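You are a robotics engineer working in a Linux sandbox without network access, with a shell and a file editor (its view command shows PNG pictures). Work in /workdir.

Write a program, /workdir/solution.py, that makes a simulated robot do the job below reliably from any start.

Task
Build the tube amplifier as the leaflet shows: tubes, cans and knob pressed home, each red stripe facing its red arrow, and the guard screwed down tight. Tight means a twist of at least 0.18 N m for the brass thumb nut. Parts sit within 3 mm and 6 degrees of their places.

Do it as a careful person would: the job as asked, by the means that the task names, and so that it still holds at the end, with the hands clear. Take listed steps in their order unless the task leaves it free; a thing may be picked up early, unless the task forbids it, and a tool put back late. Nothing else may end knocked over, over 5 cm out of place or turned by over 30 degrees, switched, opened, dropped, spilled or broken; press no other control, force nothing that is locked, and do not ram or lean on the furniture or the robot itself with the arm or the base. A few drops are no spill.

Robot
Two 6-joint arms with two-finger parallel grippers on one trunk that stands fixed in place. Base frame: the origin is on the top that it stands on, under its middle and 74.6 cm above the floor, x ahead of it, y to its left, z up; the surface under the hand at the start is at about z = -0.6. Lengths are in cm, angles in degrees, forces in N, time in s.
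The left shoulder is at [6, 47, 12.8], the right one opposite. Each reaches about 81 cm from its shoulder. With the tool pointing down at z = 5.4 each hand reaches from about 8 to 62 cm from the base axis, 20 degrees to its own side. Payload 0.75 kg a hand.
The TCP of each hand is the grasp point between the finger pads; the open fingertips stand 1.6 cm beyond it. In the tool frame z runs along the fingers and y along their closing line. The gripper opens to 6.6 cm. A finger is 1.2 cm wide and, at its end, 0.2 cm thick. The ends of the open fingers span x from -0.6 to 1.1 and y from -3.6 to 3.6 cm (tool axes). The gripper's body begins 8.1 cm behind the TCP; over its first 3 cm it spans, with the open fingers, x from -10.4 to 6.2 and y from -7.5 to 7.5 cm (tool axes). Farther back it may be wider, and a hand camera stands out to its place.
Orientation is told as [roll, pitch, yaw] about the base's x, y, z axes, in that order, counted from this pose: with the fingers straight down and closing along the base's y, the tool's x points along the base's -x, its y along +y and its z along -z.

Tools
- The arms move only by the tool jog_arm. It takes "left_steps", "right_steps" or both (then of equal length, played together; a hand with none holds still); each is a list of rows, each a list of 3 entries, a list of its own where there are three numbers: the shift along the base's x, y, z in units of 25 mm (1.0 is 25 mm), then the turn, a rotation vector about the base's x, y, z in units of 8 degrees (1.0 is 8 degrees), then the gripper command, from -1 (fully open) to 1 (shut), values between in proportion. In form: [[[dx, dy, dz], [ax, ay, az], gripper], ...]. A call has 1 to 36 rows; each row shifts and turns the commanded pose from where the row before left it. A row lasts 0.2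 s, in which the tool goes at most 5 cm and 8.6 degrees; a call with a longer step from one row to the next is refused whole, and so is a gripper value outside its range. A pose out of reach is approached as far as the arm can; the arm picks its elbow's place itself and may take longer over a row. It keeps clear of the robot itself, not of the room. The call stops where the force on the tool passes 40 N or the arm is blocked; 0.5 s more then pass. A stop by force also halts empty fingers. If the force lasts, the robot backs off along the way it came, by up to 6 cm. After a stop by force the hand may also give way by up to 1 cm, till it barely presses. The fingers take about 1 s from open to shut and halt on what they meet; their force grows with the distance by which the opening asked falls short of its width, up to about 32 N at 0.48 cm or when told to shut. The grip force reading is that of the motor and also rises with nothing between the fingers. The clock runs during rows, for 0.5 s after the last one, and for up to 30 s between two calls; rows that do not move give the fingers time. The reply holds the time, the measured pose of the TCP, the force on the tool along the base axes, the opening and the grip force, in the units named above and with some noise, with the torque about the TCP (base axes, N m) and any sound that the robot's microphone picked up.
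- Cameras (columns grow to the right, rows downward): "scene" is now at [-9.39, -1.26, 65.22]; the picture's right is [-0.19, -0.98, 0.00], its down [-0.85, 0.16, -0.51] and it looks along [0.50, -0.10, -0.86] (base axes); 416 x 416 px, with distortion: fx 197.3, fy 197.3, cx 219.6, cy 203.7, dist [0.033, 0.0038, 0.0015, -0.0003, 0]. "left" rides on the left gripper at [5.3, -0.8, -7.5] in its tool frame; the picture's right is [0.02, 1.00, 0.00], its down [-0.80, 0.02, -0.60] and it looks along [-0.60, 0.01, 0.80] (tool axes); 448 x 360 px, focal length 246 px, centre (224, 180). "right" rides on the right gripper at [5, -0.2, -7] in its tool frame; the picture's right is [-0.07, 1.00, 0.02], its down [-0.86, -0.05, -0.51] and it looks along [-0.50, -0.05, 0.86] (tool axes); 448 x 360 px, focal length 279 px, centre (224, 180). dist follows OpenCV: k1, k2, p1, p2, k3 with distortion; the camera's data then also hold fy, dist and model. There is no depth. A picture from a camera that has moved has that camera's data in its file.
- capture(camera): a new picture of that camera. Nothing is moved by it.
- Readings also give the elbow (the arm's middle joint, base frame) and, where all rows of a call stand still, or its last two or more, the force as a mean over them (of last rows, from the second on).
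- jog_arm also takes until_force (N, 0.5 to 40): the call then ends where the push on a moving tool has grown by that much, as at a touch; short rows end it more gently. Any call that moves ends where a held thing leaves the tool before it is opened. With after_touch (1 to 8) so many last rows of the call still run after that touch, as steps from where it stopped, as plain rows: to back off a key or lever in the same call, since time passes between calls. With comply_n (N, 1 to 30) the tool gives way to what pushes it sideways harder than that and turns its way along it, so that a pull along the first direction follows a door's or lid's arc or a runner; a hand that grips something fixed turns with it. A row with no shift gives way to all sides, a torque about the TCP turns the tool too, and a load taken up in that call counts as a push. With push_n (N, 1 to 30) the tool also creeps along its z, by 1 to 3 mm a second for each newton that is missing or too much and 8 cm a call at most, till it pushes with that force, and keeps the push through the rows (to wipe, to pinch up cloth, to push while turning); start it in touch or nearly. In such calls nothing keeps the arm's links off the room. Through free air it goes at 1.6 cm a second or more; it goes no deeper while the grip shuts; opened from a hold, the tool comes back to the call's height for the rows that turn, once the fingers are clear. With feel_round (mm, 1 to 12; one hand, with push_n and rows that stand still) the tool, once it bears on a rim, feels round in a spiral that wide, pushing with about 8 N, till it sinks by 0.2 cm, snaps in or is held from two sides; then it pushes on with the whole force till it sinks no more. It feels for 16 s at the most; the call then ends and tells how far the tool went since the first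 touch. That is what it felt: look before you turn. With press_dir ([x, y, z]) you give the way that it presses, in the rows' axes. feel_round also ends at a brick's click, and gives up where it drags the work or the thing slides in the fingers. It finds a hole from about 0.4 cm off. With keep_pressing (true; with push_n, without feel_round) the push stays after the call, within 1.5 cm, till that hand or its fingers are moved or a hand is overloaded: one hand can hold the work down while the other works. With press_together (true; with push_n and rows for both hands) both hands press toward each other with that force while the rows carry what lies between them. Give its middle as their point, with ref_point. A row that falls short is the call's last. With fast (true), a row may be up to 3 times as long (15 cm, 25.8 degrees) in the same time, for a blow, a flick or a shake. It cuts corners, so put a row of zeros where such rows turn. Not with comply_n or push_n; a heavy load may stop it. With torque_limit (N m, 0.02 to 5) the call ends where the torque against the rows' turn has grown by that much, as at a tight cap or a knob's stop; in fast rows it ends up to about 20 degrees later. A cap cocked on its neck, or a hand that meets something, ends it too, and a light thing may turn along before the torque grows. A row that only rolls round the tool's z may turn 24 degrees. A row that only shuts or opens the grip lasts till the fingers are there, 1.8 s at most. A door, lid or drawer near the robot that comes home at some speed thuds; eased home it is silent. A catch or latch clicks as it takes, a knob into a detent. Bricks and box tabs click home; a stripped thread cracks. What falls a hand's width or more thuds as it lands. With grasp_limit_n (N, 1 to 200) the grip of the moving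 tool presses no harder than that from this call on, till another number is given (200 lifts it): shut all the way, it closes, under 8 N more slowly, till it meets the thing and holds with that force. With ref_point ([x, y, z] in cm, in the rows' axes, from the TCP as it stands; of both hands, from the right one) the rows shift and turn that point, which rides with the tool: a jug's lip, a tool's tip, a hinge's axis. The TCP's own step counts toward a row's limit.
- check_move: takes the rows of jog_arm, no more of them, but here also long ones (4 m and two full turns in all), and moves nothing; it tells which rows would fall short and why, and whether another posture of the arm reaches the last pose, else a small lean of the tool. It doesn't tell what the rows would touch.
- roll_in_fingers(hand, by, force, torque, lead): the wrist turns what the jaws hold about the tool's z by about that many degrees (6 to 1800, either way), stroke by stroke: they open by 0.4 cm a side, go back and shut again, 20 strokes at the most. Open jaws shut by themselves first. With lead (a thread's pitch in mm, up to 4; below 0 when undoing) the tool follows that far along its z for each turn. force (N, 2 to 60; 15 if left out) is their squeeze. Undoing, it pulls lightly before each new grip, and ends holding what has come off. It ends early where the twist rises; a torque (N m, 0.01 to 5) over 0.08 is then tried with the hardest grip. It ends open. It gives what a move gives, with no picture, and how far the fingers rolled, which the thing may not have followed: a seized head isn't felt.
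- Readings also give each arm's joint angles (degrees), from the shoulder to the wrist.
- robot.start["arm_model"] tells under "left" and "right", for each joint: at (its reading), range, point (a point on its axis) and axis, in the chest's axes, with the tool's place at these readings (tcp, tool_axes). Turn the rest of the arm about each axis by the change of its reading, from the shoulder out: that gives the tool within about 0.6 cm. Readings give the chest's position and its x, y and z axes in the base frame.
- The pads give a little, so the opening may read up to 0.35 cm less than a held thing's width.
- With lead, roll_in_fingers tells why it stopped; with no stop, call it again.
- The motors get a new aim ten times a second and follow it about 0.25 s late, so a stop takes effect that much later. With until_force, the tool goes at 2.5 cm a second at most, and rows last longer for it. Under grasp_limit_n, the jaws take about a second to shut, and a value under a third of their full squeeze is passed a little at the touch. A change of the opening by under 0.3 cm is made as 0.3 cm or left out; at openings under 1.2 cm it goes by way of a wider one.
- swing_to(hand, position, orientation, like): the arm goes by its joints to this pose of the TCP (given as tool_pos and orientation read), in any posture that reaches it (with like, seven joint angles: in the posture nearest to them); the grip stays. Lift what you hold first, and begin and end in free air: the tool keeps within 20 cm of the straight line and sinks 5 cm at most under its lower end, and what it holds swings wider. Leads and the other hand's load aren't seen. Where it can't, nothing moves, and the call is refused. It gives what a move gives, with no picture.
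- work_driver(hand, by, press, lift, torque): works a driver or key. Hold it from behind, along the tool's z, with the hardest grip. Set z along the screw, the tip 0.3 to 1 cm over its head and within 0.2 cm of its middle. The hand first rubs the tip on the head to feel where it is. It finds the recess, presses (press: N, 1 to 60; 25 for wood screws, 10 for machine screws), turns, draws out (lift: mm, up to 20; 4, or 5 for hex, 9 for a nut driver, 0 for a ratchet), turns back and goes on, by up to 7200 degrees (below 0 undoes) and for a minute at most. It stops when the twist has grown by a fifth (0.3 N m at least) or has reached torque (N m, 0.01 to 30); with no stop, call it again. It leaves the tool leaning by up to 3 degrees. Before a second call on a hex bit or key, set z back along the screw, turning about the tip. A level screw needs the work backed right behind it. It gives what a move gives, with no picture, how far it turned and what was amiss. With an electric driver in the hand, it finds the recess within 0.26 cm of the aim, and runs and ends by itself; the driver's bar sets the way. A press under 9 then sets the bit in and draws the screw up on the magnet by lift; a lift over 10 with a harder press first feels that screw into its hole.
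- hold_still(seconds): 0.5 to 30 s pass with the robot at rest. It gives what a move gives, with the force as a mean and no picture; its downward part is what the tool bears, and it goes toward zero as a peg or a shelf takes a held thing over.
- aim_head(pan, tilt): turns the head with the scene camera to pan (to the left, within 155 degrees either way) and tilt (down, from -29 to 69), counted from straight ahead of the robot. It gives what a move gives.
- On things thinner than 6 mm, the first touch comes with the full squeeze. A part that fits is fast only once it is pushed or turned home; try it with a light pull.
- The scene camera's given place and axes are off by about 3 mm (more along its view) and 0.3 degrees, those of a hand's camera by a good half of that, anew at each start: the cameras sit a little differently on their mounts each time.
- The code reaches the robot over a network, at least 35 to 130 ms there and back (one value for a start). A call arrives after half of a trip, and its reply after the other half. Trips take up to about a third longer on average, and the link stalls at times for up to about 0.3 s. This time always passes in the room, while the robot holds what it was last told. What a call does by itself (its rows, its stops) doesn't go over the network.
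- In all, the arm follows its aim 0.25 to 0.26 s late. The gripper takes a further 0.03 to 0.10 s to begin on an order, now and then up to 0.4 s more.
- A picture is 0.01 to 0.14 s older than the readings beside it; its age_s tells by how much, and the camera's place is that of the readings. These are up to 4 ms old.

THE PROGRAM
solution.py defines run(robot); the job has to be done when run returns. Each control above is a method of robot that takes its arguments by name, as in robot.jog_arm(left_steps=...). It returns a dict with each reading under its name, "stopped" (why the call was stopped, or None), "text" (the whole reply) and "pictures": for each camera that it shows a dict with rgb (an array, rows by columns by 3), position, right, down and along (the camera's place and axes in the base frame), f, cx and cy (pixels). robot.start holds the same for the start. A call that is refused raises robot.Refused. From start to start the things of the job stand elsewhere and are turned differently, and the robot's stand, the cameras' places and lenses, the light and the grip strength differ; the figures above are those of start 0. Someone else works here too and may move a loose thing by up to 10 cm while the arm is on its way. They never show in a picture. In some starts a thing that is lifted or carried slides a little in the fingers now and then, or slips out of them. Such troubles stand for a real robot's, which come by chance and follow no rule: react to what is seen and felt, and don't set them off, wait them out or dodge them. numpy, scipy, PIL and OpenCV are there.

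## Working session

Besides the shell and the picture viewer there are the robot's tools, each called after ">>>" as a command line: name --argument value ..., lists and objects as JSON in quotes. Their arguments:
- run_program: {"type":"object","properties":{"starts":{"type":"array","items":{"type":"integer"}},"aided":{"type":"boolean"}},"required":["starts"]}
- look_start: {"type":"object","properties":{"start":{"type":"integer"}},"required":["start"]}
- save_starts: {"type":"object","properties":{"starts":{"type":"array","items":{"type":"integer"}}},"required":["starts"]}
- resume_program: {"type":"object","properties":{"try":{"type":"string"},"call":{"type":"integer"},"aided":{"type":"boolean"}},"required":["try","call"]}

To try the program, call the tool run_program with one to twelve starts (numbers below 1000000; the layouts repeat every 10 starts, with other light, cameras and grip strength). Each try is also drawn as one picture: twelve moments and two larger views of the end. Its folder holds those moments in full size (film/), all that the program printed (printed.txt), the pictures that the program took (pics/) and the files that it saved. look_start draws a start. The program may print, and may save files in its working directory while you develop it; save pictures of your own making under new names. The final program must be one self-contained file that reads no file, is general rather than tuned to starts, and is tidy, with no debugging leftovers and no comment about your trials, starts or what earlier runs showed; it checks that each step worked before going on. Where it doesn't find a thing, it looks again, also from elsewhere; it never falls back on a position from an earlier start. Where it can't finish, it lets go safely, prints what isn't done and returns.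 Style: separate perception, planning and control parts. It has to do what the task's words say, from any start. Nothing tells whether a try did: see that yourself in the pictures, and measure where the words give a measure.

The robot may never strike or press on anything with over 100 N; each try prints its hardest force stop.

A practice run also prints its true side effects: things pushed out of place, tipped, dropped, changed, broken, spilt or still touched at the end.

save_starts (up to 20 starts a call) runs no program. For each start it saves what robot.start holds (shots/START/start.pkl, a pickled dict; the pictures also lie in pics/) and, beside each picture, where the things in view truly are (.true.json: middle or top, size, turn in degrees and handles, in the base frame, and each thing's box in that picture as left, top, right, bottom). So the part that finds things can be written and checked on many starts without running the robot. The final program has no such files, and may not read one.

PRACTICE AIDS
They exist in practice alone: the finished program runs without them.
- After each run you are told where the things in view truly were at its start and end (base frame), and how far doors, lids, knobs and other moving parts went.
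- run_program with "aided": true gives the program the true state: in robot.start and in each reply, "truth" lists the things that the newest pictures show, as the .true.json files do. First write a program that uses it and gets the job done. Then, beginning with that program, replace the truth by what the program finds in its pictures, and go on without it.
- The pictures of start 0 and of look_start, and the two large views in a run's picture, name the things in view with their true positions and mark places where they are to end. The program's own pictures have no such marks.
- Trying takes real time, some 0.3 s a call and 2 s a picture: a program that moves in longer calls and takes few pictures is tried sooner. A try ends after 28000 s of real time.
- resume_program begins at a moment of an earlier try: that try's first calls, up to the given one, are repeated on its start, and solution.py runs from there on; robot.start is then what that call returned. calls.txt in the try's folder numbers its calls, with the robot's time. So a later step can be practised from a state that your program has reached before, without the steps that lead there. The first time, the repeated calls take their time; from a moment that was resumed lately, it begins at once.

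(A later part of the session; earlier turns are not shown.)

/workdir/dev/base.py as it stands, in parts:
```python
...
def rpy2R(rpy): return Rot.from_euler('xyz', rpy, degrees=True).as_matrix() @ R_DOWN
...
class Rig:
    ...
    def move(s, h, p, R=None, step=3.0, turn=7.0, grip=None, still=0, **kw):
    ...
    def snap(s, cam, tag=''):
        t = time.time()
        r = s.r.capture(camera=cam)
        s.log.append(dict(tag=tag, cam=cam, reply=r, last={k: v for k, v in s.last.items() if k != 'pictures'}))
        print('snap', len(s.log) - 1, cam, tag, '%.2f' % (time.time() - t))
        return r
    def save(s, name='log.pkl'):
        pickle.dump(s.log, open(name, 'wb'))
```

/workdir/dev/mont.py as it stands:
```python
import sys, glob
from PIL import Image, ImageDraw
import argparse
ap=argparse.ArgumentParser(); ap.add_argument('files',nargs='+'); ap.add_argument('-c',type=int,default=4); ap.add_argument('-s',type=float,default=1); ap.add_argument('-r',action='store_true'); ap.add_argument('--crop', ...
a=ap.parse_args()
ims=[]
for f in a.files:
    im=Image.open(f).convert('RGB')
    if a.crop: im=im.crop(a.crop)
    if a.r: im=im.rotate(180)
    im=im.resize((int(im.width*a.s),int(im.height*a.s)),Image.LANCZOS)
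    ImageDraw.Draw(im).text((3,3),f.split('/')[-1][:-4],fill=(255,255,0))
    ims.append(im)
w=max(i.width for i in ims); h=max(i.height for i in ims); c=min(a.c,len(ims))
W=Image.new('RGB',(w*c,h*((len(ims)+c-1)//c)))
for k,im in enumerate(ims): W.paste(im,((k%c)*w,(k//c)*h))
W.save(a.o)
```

View /tmp/m.png

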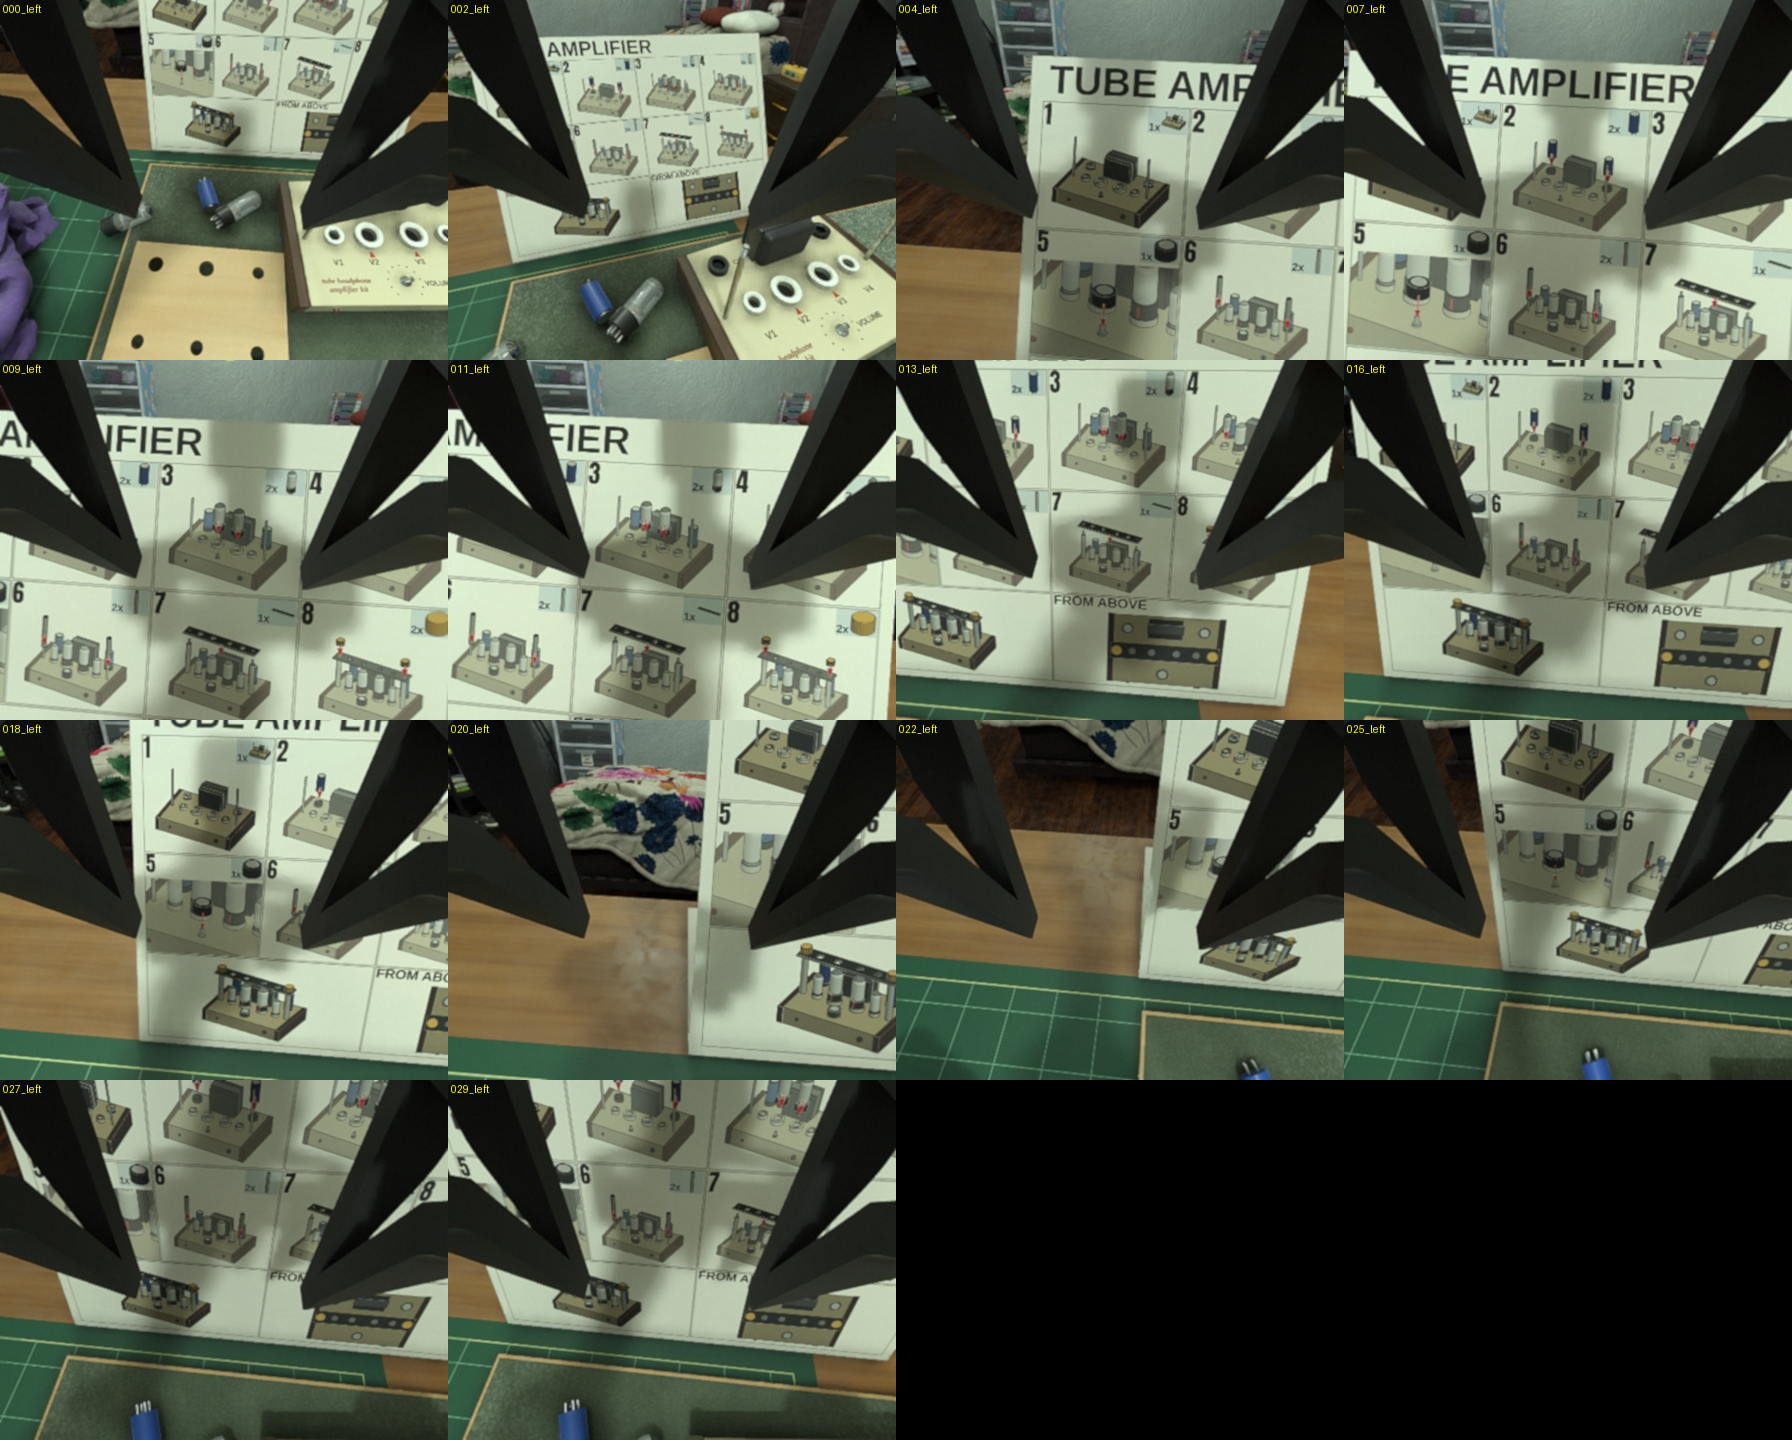

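View /workdir/runs/003_start4/film.png

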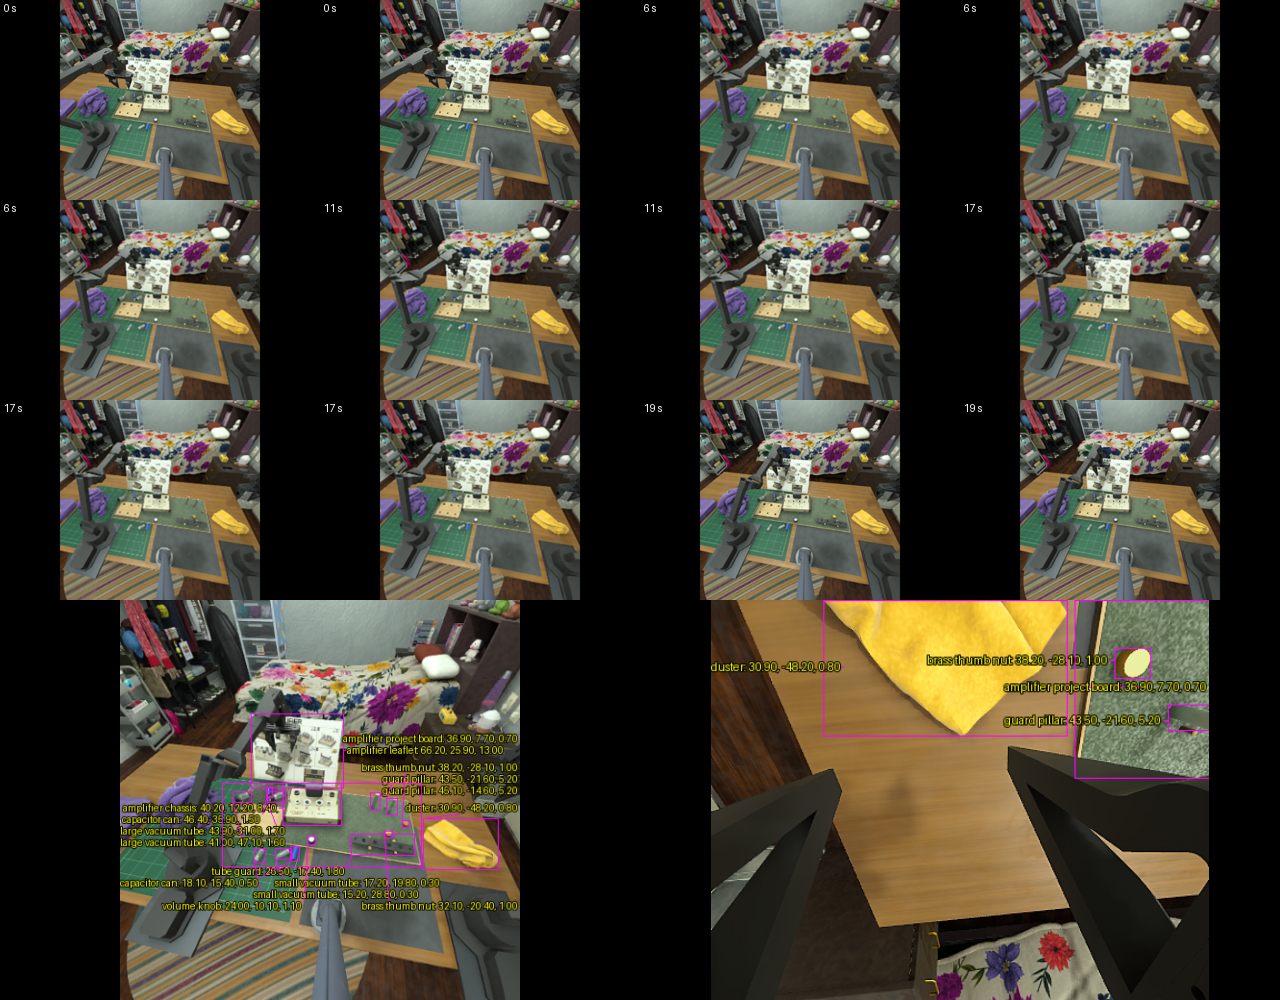

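```bash
cd /workdir && cat >> dev/base.py <<'EOF'

SIGN = {'left': -1, 'right': 1}
LIM = np.array([[-175,175],[-104,70],[15,178],[-175,175],[-105,126],[-175,175]], float)
def Rz(a):
    c, s = np.cos(np.radians(a)), np.sin(np.radians(a)); return np.array([[c,-s,0],[s,c,0],[0,0,1]])
def Ry(a):
    c, s = np.cos(np.radians(a)), np.sin(np.radians(a)); return np.array([[c,0,s],[0,1,0],[-s,0,c]])
def shoulder(h): return np.array([6, -47.0 * SIGN[h], 12.8])
def q6(reply, h): return np.delete(np.array(reply[h + '_joint angles'], float), 2)
def fk(h, q, full=False):
    sg = SIGN[h]; S = shoulder(h)
    R1 = Rz(sg * q[0]); R2 = R1 @ Ry(q[1]); E = S + R2 @ [5.955, 0, 30]
    R3 = R2 @ Ry(q[2]); W = E + R3[:, 2] * 30
    R4 = R3 @ Rz(sg * q[3]); R5 = R4 @ Ry(q[4]); R6 = R5 @ Rz(sg * q[5])
    p = W + R6[:, 2] * 19.97
    if full:
        return p, R6, [S, S, E, W, W, W], [sg * Z, R1[:, 1], R1[:, 1], sg * R3[:, 2], R4[:, 1], sg * R6[:, 2]], [R1,R2,R3,R4,R5,R6]
    return p, R6
def ik(h, p, R, flip=False):
    sg = SIGN[h]; d = np.asarray(p) - R[:, 2] * 19.97 - shoulder(h)
    a = np.degrees(np.arctan2(d[1], d[0])); r = np.hypot(d[0], d[1]); D = np.hypot(r, d[2])
    L1, L2 = np.hypot(5.955, 30), 30.0; b = np.degrees(np.arctan2(5.955, 30))
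    c = (D * D - L1 * L1 - L2 * L2) / (2 * L1 * L2)
    if abs(c) > 1: return None
    e = np.arccos(c)
    u = np.arctan2(r, d[2]) - np.arctan2(L2 * np.sin(e), L1 + L2 * np.cos(e))
    q2 = np.degrees(u) - b; q3 = np.degrees(e) + b
    M = (Rz(a) @ Ry(q2 + q3)).T @ R
    f = -1 if flip else 1
    q5 = f * np.degrees(np.arccos(np.clip(M[2, 2], -1, 1)))
    q4 = np.degrees(np.arctan2(f*M[1, 2], f*M[0, 2])); q7 = np.degrees(np.arctan2(f*M[2, 1], -f*M[2, 0]))
    q = np.array([sg * a, q2, q3, sg * q4, q5, sg * q7])
    if (q < LIM[:, 0]).any() or (q > LIM[:, 1]).any(): return None
    return q
def cam_mount(start, h):
    c = start['pictures'][h]; p = np.array(start[h + '_tool_pos']); R = np.array(start['arm_model'][h]['tool_axes'])
    R = rpy2R(start[h + '_orientation'])
    C = np.c_[c['right'], c['down'], c['along']]
    return R.T @ (c['position'] - p), R.T @ C
def look_pose(mount, target, dist, yaw, pitch, roll=0):
    """camera looks at target; pitch 0 = straight down"""
    C = Rz(yaw) @ Ry(-pitch) @ np.array([[0,1,0],[1,0,0],[0,0,-1.0]]) @ Rz(roll)
    c = np.asarray(target, float) - C[:, 2] * dist
    R = C @ mount[1].T
    U,_,Vt = np.linalg.svd(R); R = U @ Vt
    return c - R @ mount[0], R
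EOF
cat > dev/e2.py <<'EOF'
def run(robot):
    g = Rig(robot)
    T = robot.start['truth']
    ch = [t for t in T if t['name'] == 'amplifier chassis'][0]
    c = np.array(ch['centre']); c[2] = 4.5
    h = 'left'; m = cam_mount(robot.start, h)
    rng = np.random.default_rng(0)
    def go(h, p, R, tag):
        if ik(h, p, R) is None: print('skip', tag); return False
        g.move(h, p, R, still=2); g.snap(h, tag); return True
    for yaw in (-130, -100, -70, -40, 0, 40, 70):
        for pitch, dist in ((0, 27), (25, 26), (50, 33), (25, 36)):
            p, R = look_pose(m, c + Rz(yaw) @ [4, 0, 0], dist, yaw, pitch)
            if p[2] < 20.5: p[2] = 20.5
            go(h, p, R, 'chassis')
    g.move(h, [35, 35, 22], rpy2R([0, 0, 0]))
    for t in T:
        if t['name'] in ('large vacuum tube', 'small vacuum tube', 'capacitor can', 'volume knob'):
            for yaw, pitch, dist in ((0, 20, 13), (-70, 35, 13)):
                p, R = look_pose(m, np.array(t['centre']) + Rz(yaw) @ [1.5, 0, 0], dist, yaw, pitch)
                p[2] = max(p[2], t['centre'][2] + 5)
                go(h, p, R, t['name'])
            g.move(h, g.cmd[h][0] + [0, 0, 8], rpy2R([0, 0, 0]))
    g.move(h, [30, 40, 25], rpy2R([0, 0, 0]))
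    h = 'right'; m = cam_mount(robot.start, h)
    g.move(h, [28, -15, 25], rpy2R([0, 0, 0]))
    for t in T:
        if t['name'] in ('guard pillar', 'tube guard', 'brass thumb nut') and t['centre'][1] < 5:
            for yaw, pitch, dist in ((0, 30, 14), (50, 45, 14)):
                p, R = look_pose(m, np.array(t['centre']) + Rz(yaw) @ [1.5, 0, 0], dist, yaw, pitch)
                p[2] = max(p[2], t['foot_top_z'][1] + 4)
                go(h, p, R, t['name'])
            g.move(h, g.cmd[h][0] + [0, 0, 8], rpy2R([0, 0, 0]))
    g.move('left', [30, 18, 26], rpy2R([0, 0, 0]))
    p, R = look_pose(m, [30, 18, 33], 28, 90, 90)
    g.move(h, [28, -20, 30])
    go(h, p, R, 'gripper')
    g.snap('scene')
    for yaw in (45, 90, -45, -90):
        g.move('left', [30, 18, 26], rpy2R([0, 0, yaw]), grip=(-1 if yaw > 0 else 0.3), still=3)
        g.snap('right', 'gripper'); g.snap('scene')
    g.save()
EOF
cat dev/base.py dev/e2.py > solution.py
```

```text
(no output)
```

>>> run_program --starts '[6]' --aided true

```text
start 6: the program ran to its end; ended at 160 s after 119 calls; force stops 0; side effects: none; picture: runs/004_start6/film.png
truly, at the start (base frame, cm): amplifier chassis middle [44.0, 18.8, 9.0], turned -77.0 degrees; guard pillar middle [45.8, -5.1, 5.8], turned -138.0 degrees; guard pillar middle [43.5, -11.1, 5.8], turned 70.0 degrees; tube guard middle [23.8, -7.9, 2.4], turned -94.0 degrees; large vacuum tube middle [45.7, 42.5, 2.3], turned 171.0 degrees; large vacuum tube middle [51.6, 38.1, 2.3], turned -28.0 degrees; small vacuum tube middle [23.4, 37.7, 0.8], turned -167.0 degrees; small vacuum tube middle [18.1, 56.7, 0.8], turned -14.0 degrees; capacitor can middle [49.2, 50.1, 2.0], turned 66.0 degrees; capacitor can middle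 [23.2, 59.2, 1.0], turned 112.0 degrees; brass thumb nut middle [19.3, -8.6, 1.6], turned -132.0 degrees; brass thumb nut middle [24.0, 14.4, 1.6], turned -154.0 degrees; volume knob middle [19.7, 36.8, 0.7], turned -107.0 degrees; amplifier project board middle [38.5, 15.2, 1.3], turned -99.0 degrees; duster middle [25.6, -39.5, 1.3], its own corners [[20.1, -36.7, 1.1], [19.7, -44.9, -0.1], [34.4, -34.0, -0.1], [30.1, -26.2, 0.1]], 32% lying open; amplifier leaflet middle [69.8, 29.8, 13.6], turned -97.0 degrees
truly, at the end (base frame, cm): amplifier chassis middle [44.0, 18.8, 9.0], turned -77.0 degrees; guard pillar middle [45.8, -5.1, 5.8], turned -138.0 degrees; guard pillar middle [43.6, -11.1, 5.8], turned 70.0 degrees; tube guard middle [22.1, -8.6, 1.9], turned -55.0 degrees; large vacuum tube middle [45.7, 42.5, 2.3], turned 171.0 degrees; large vacuum tube middle [51.1, 38.3, 2.3], turned -65.0 degrees; small vacuum tube middle [23.4, 37.7, 0.8], turned -167.0 degrees; small vacuum tube middle [18.1, 56.7, 0.8], turned -14.0 degrees; capacitor can middle [49.2, 50.1, 2.0], turned 66.0 degrees; capacitor can middle [23.2, 59.2, 1.0], turned 112.0 degrees; brass thumb nut middle [17.1, -10.2, 1.1], turned -99.0 degrees; brass thumb nut middle [24.0, 14.4, 1.6], turned -154.0 degrees; volume knob middle [19.7, 36.8, 0.7], turned -107.0 degrees; amplifier project board middle [38.5, 15.2, 1.3], turned -99.0 degrees; amplifier leaflet middle [69.8, 29.8, 13.6], turned -97.0 degrees
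 q [67.3, 20.0, 0.0, 98.6, -2.7, 59.4, 41.9] None [] clk 127.8 2.85
snap 40 right tube guard 0.56
right cmd [22.42 -9.16  6.6 ] [ -3.7 -12.7  58.2] -> [22.07, -9.31, 3.73] [-7.6, -15.2, 78.5] F [1.3, 6.2, 3.7] q [69.4, 11.1, 0.0, 116.4, -8.6, 36.7, -1.9] None [] clk 130.4 6.25
snap 41 right tube guard 0.38
right cmd [22.42 -9.16 14.6 ] [0. 0. 0.] -> [21.98, -9.53, 11.21] [-0.7, -4.8, 19.7] F [-4.1, -6.6, -4.2] q [68.9, 10.9, 0.0, 98.6, -4.4, 68.0, 50.8] None [] clk 132.9 2.59
right cmd [18.49 -8.35  6.3 ] [-1.6  2.2  8. ] -> [18.27, -8.58, 3.71] [-0.8, -2.5, 27.1] F [-0.7, 0.1, 3.8] q [73.5, 17.2, 0.0, 105.1, -2.8, 56.7, 47.9] None [] clk 134.6 1.14
snap 42 right brass thumb nut 0.43
right cmd [17.92 -9.86  6.3 ] [ -3.7 -12.7  58.2] -> [16.69, -10.51, 2.56] [-6.1, -13.3, 76.4] F [-7.7, 3.0, 4.3] q [76.9, 9.2, 0.0, 121.5, -10.5, 36.5, 8.9] None [] clk 137.3 4.60
snap 43 right brass thumb nut 0.35
right cmd [17.92 -9.86 14.3 ] [0. 0. 0.] -> [17.53, -10.39, 10.36] [-1.6, -4.0, 19.8] F [-1.9, -2.0, -5.8] q [74.7, 8.3, 0.0, 103.9, -4.5, 66.9, 56.7] None [] clk 139.7 2.56
left cmd [30 18 26] [0. 0. 0.] -> [31.05, 17.05, 25.96] [-3.8, 11.6, 68.3] F [-7.0, 8.1, -6.9] q [45.5, 0.5, 0.0, 84.3, 9.1, 87.0, 114.3] None [] clk 141.8 1.40
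right cmd [ 28 -20  30] [0. 0. 0.] -> [27.8, -19.85, 25.95] [-1.1, -3.3, 19.2] F [0.4, 0.6, -5.9] q [52.8, -3.3, 0.0, 87.9, -2.7, 93.3, 33.4] None [] clk 144.0 1.72
right cmd [29.75 -0.91 33.17] [-14.4 -56.9 104.8] -> [29.44, -1.13, 29.92] [-39.8, -52.0, 137.3] F [-7.7, -7.6, -4.4] q [50.1, 2.1, 0.0, 94.0, 55.1, 44.4, -94.4] None [] clk 148.2 2.73
snap 44 right gripper 0.55
snap 45 scene  0.42
left cmd [30 18 26] [ 0.  0. 45.] -> [31.39, 16.44, 25.21] [-4.3, 10.2, 113.0] F [8.1, -9.8, 4.4] q [50.9, 0.0, 0.0, 86.1, -1.3, 82.8, 164.4] None [] clk 150.9 1.57
snap 46 right gripper 0.34
snap 47 scene  0.36
left cmd [30 18 26] [ 0.  0. 90.] -> [31.3, 16.63, 25.21] [-4.2, 10.1, 122.6] F [1.9, -0.7, -2.3] q [51.8, 0.0, 0.0, 86.1, -3.2, 83.4, 174.9] None [] clk 152.0 0.62
snap 48 right gripper 0.30
snap 49 scene  0.35
left cmd [30 18 26] [  0.   0. -45.] -> [31.17, 16.87, 26.0] [-3.8, 12.7, -11.5] F [-9.1, 10.5, -6.7] q [45.0, 12.6, 0.0, 68.4, 10.7, 107.2, 36.2] None [] clk 157.3 3.05
snap 50 right gripper 0.33
snap 51 scene  0.34
left cmd [30 18 26] [  0.   0. -90.] -> [31.24, 16.86, 26.02] [-4.8, 12.9, -57.0] F [-9.7, 11.1, -10.0] q [48.6, 17.0, 0.0, 62.1, 3.2, 114.4, -6.9] None [] clk 160.0 1.56
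snap 52 right gripper 0.36
snap 53 scene  0.35
```

```bash
cd /workdir && cat > dev/dump.py <<'EOF'
import sys, pickle, os
from PIL import Image
d=sys.argv[1]
L=pickle.load(open(d+'/log.pkl','rb')); os.makedirs(d+'/s',exist_ok=True)
for i,e in enumerate(L):
    Image.fromarray(e['reply']['pictures'][e['cam']]['rgb']).save(f"{d}/s/{i:03d}.png")
print([(i,e['cam'][0],e['tag']) for i,e in enumerate(L)])
EOF
python3 dev/dump.py runs/004_start6; cd runs/004_start6/s; python3 ../../../dev/mont.py -r -c 4 00[0-9].png 01[0-5].png; python3 ../../../dev/mont.py -r -c 3 -s 1.4 -o /tmp/m2.png 02[2-9].png 03[0-3].png;
```

```text
[(0, 'l', 'chassis'), (1, 'l', 'chassis'), (2, 'l', 'chassis'), (3, 'l', 'chassis'), (4, 'l', 'chassis'), (5, 'l', 'chassis'), (6, 'l', 'chassis'), (7, 'l', 'chassis'), (8, 'l', 'chassis'), (9, 'l', 'chassis'), (10, 'l', 'chassis'), (11, 'l', 'chassis'), (12, 'l', 'chassis'), (13, 'l', 'chassis'), (14, 'l', 'chassis'), (15, 'l', 'chassis'), (16, 'l', 'chassis'), (17, 'l', 'chassis'), (18, 'l', 'chassis'), (19, 'l', 'chassis'), (20, 'l', 'chassis'), (21, 'l', 'chassis'), (22, 'l', 'chassis'), (23, 'l', 'large vacuum tube'), (24, 'l', 'large vacuum tube'), (25, 'l', 'large vacuum tube'), (26, 'l', 'large vacuum tube'), (27, 'l', 'small vacuum tube'), (28, 'l', 'small vacuum tube'), (29, 'l', 'small vacuum tube'), (30, 'l', 'small vacuum tube'), (31, 'l', 'capacitor can'), (32, 'l', 'capacitor can'), (33, 'l', 'capacitor can'), (34, 'l', 'capacitor can'), (35, 'l', 'volume knob'), (36, 'l', 'volume knob'), (37, 'r', 'guard pillar'), (38, 'r', 'guard pillar'), (39, 'r', 'guard pillar'), (40, 'r', 'tube guard'), (41, 'r', 'tube guard'), (42, 'r', 'brass thumb nut'), (43, 'r', 'brass thumb nut'), (44, 'r', 'gripper'), (45, 's', ''), (46, 'r', 'gripper'), (47, 's',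 ''), (48, 'r', 'gripper'), (49, 's', ''), (50, 'r', 'gripper'), (51, 's', ''), (52, 'r', 'gripper'), (53, 's', '')]
```

View /tmp/m.png

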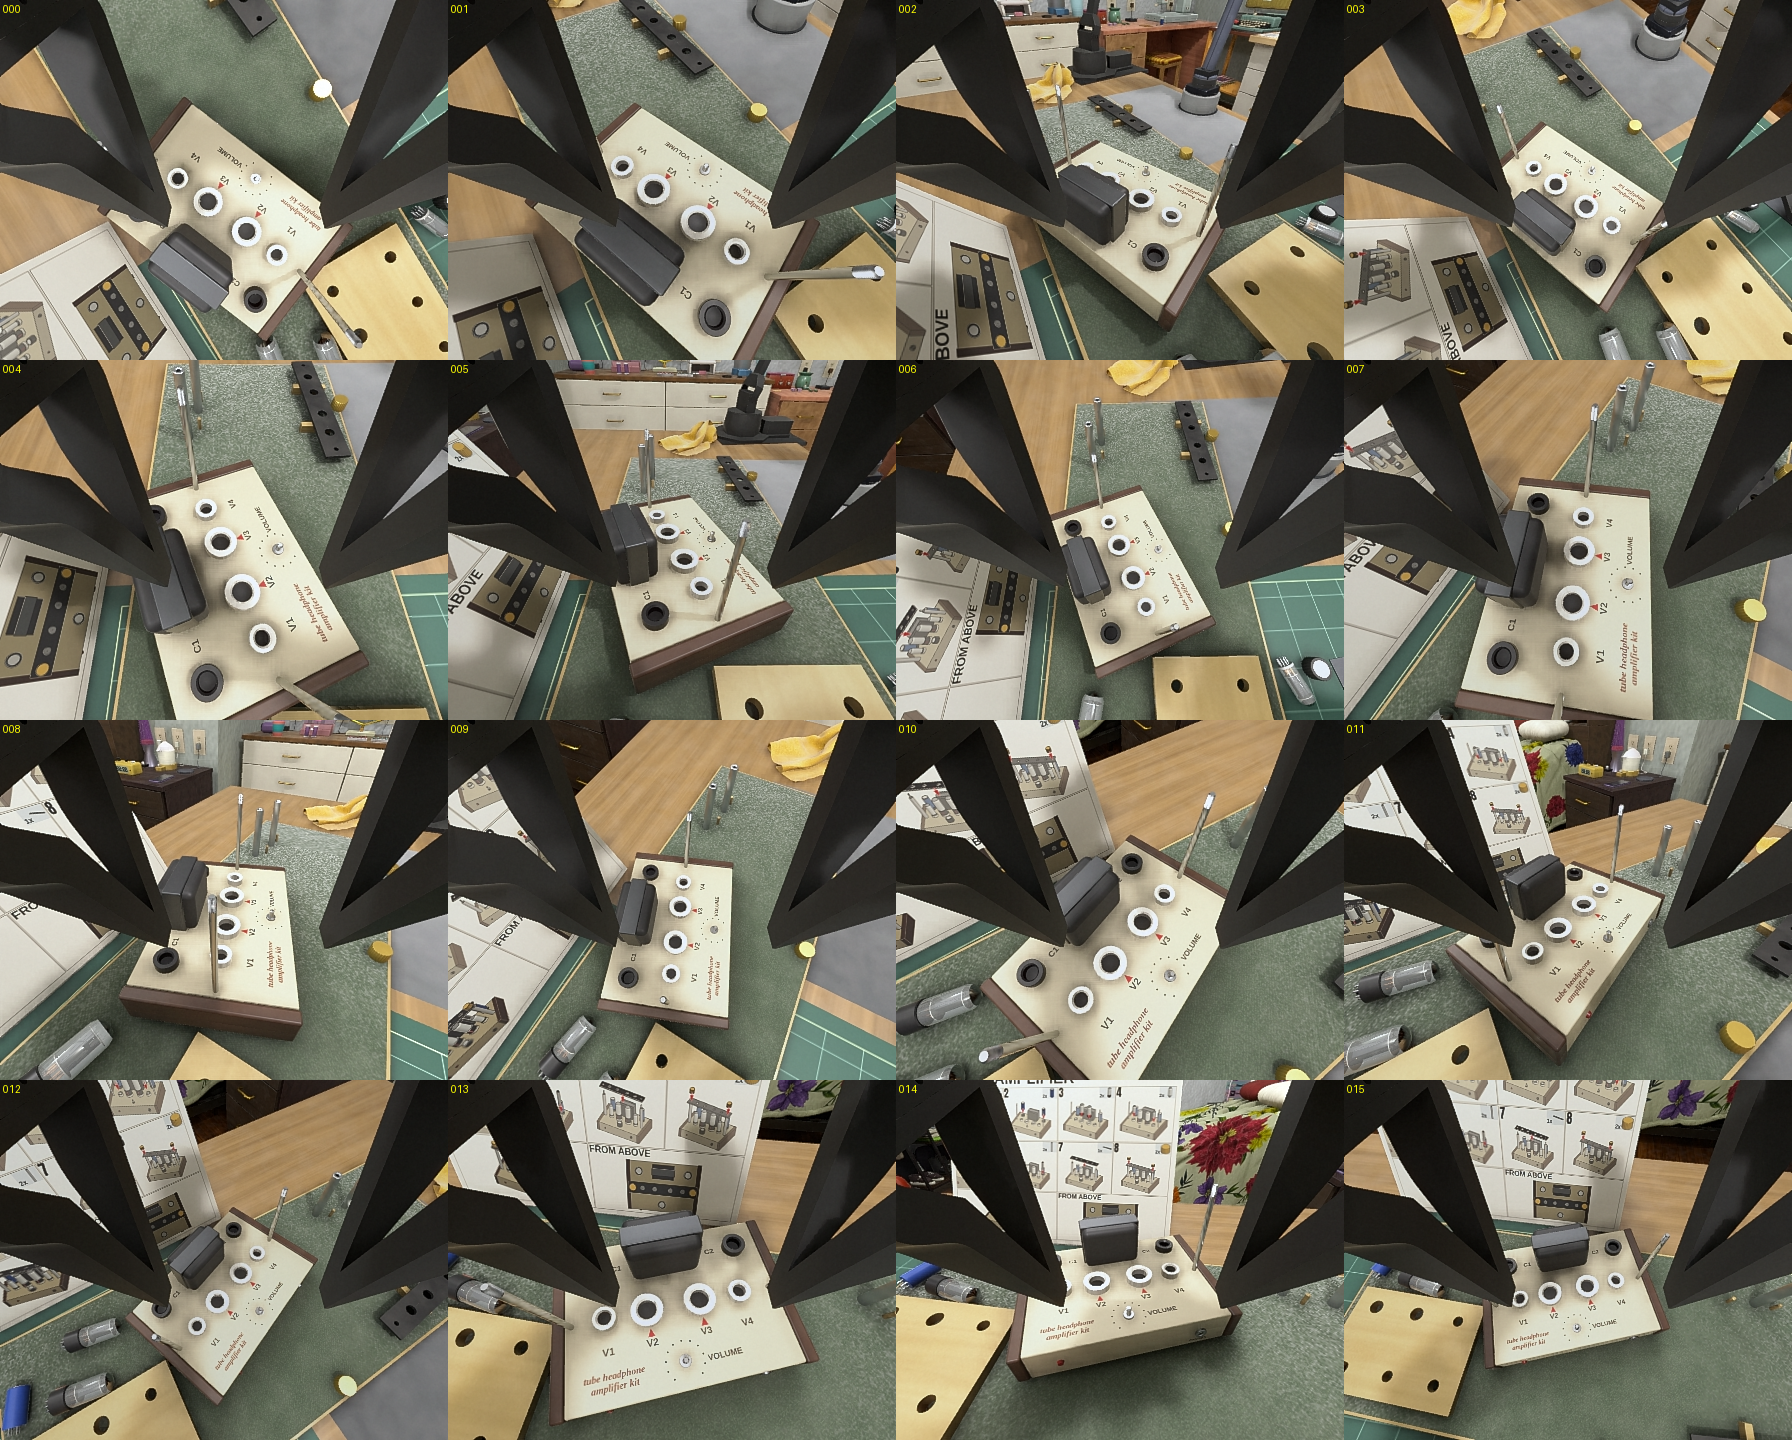

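View /tmp/m2.png

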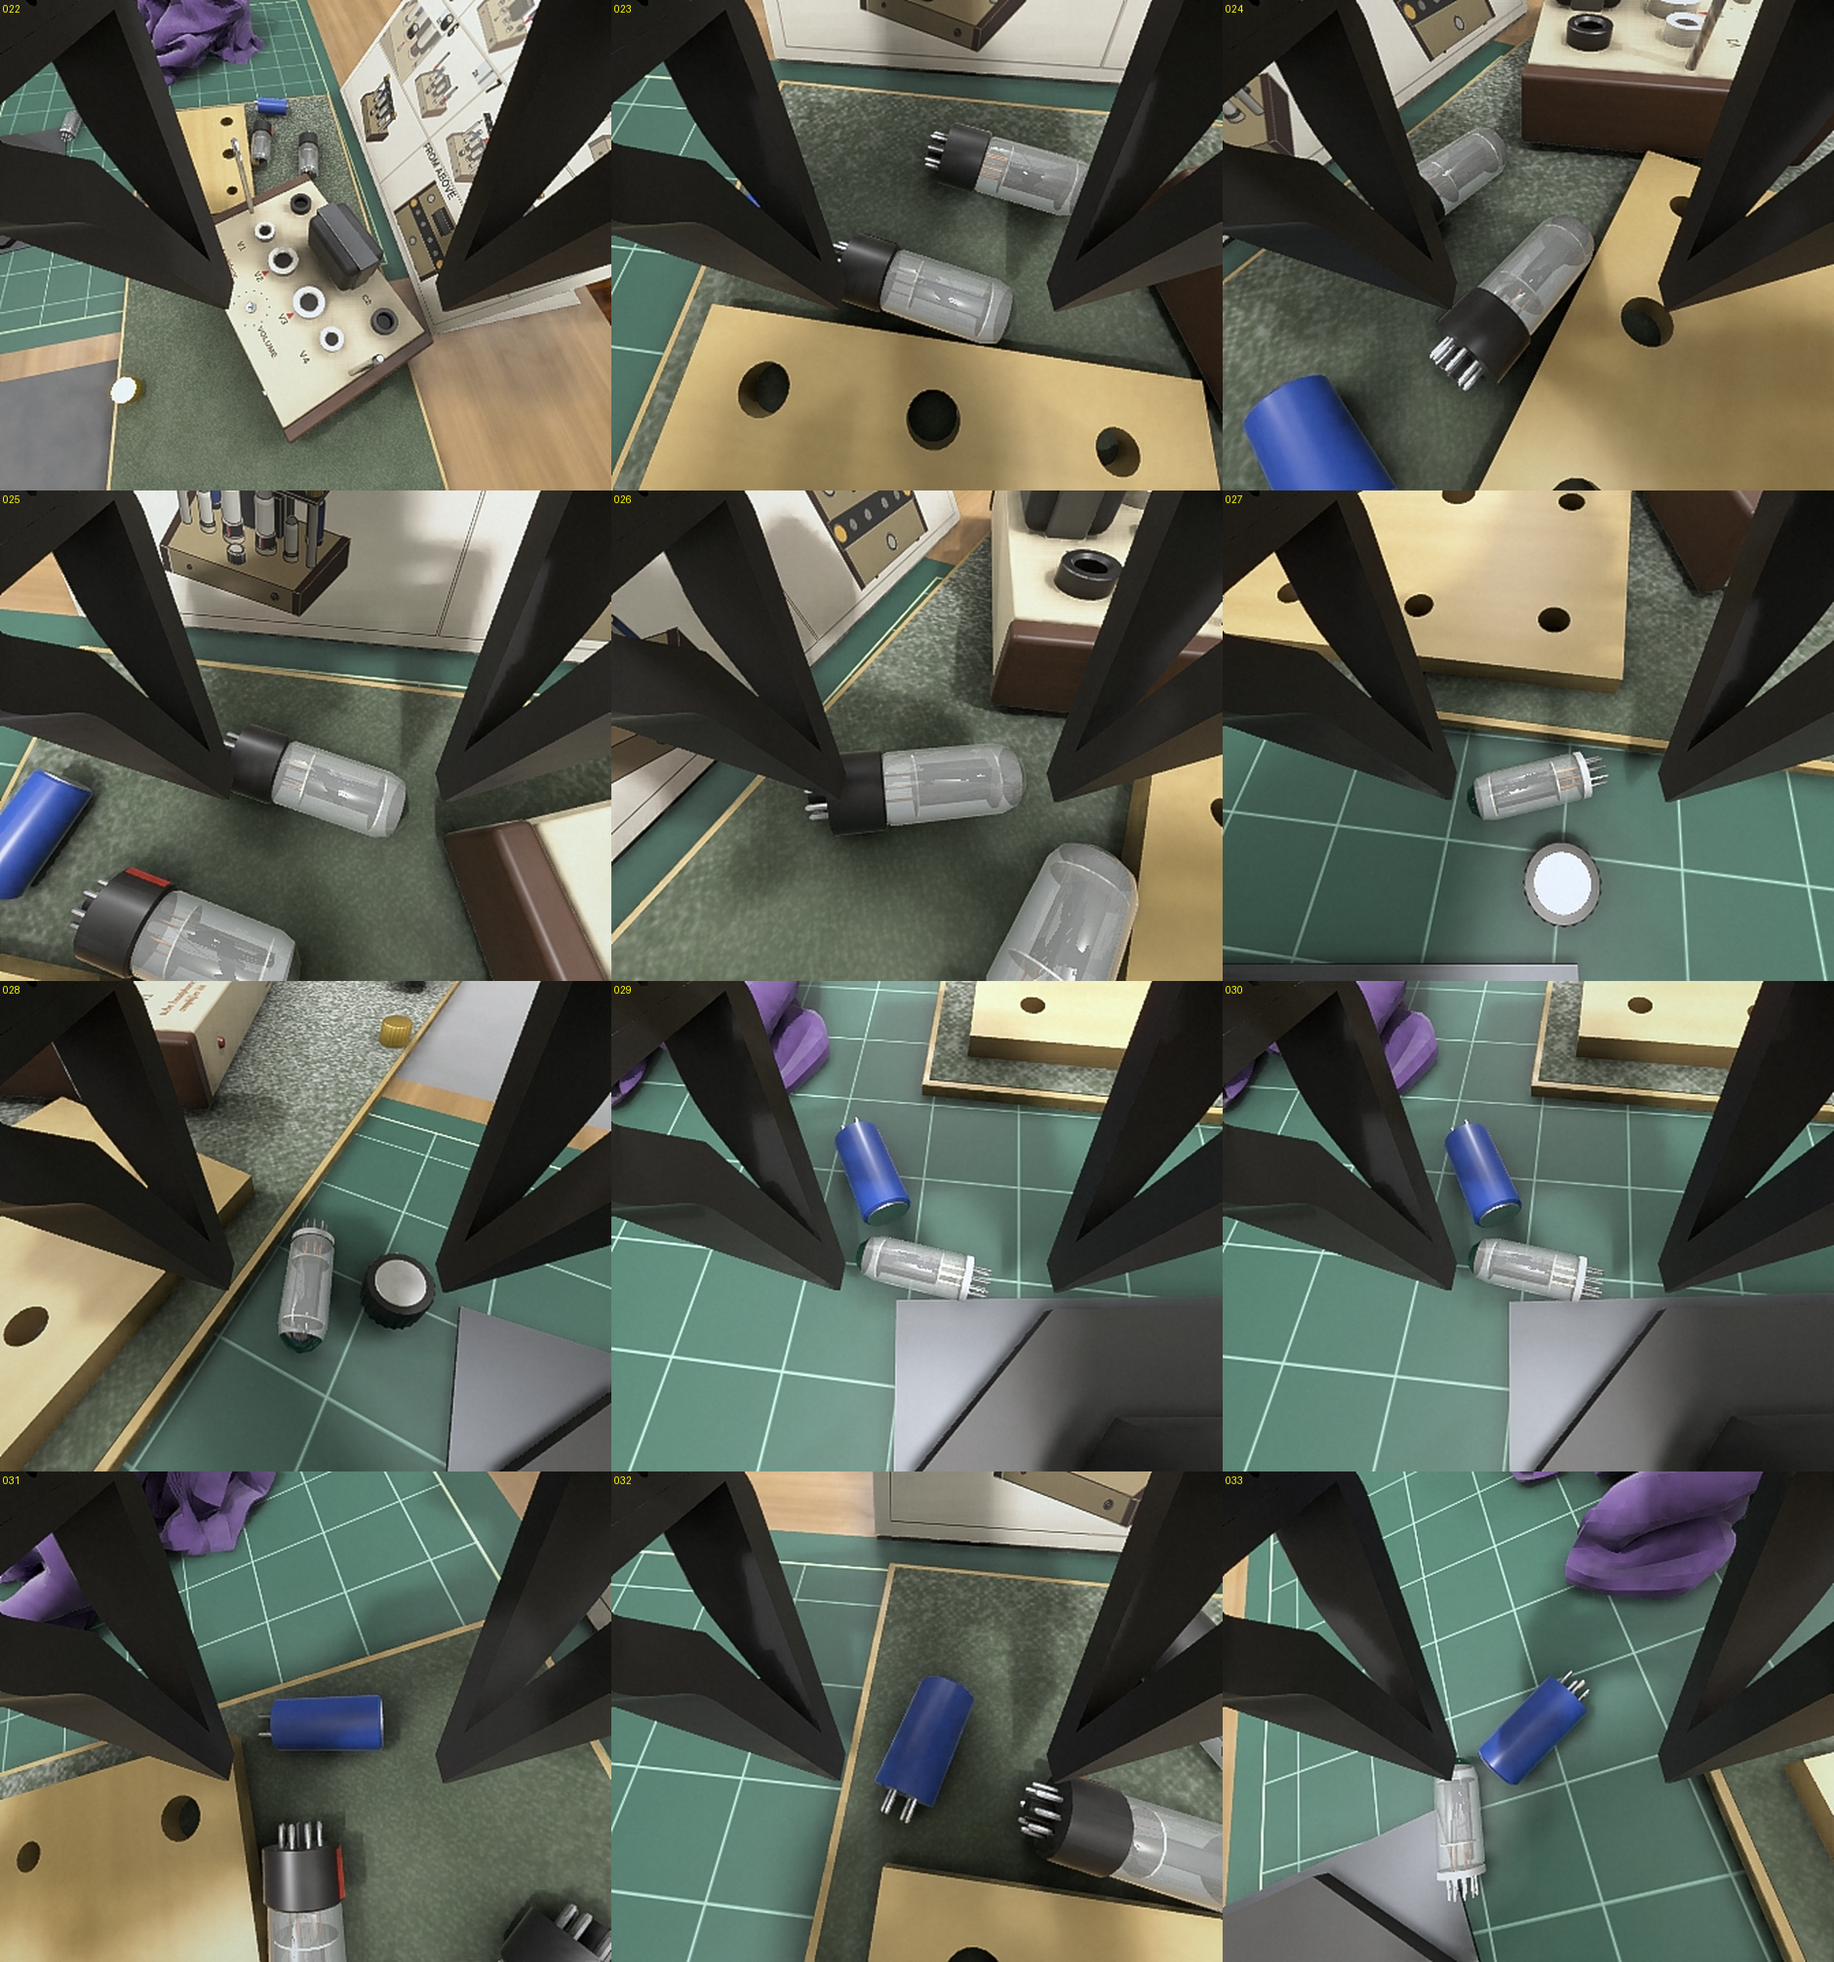

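```bash
cd /workdir/runs/004_start6/s; python3 ../../../dev/mont.py -r -c 4 03[7-9].png 04[0-3].png 044.png 046.png 048.png 050.png 052.png;  python3 ../../../dev/mont.py -c 3 -s 2.5 --crop 80 20 320 230 -o /tmp/m2.png 045.png 047.png 051.png 053.png
```

```text
(no output)
```

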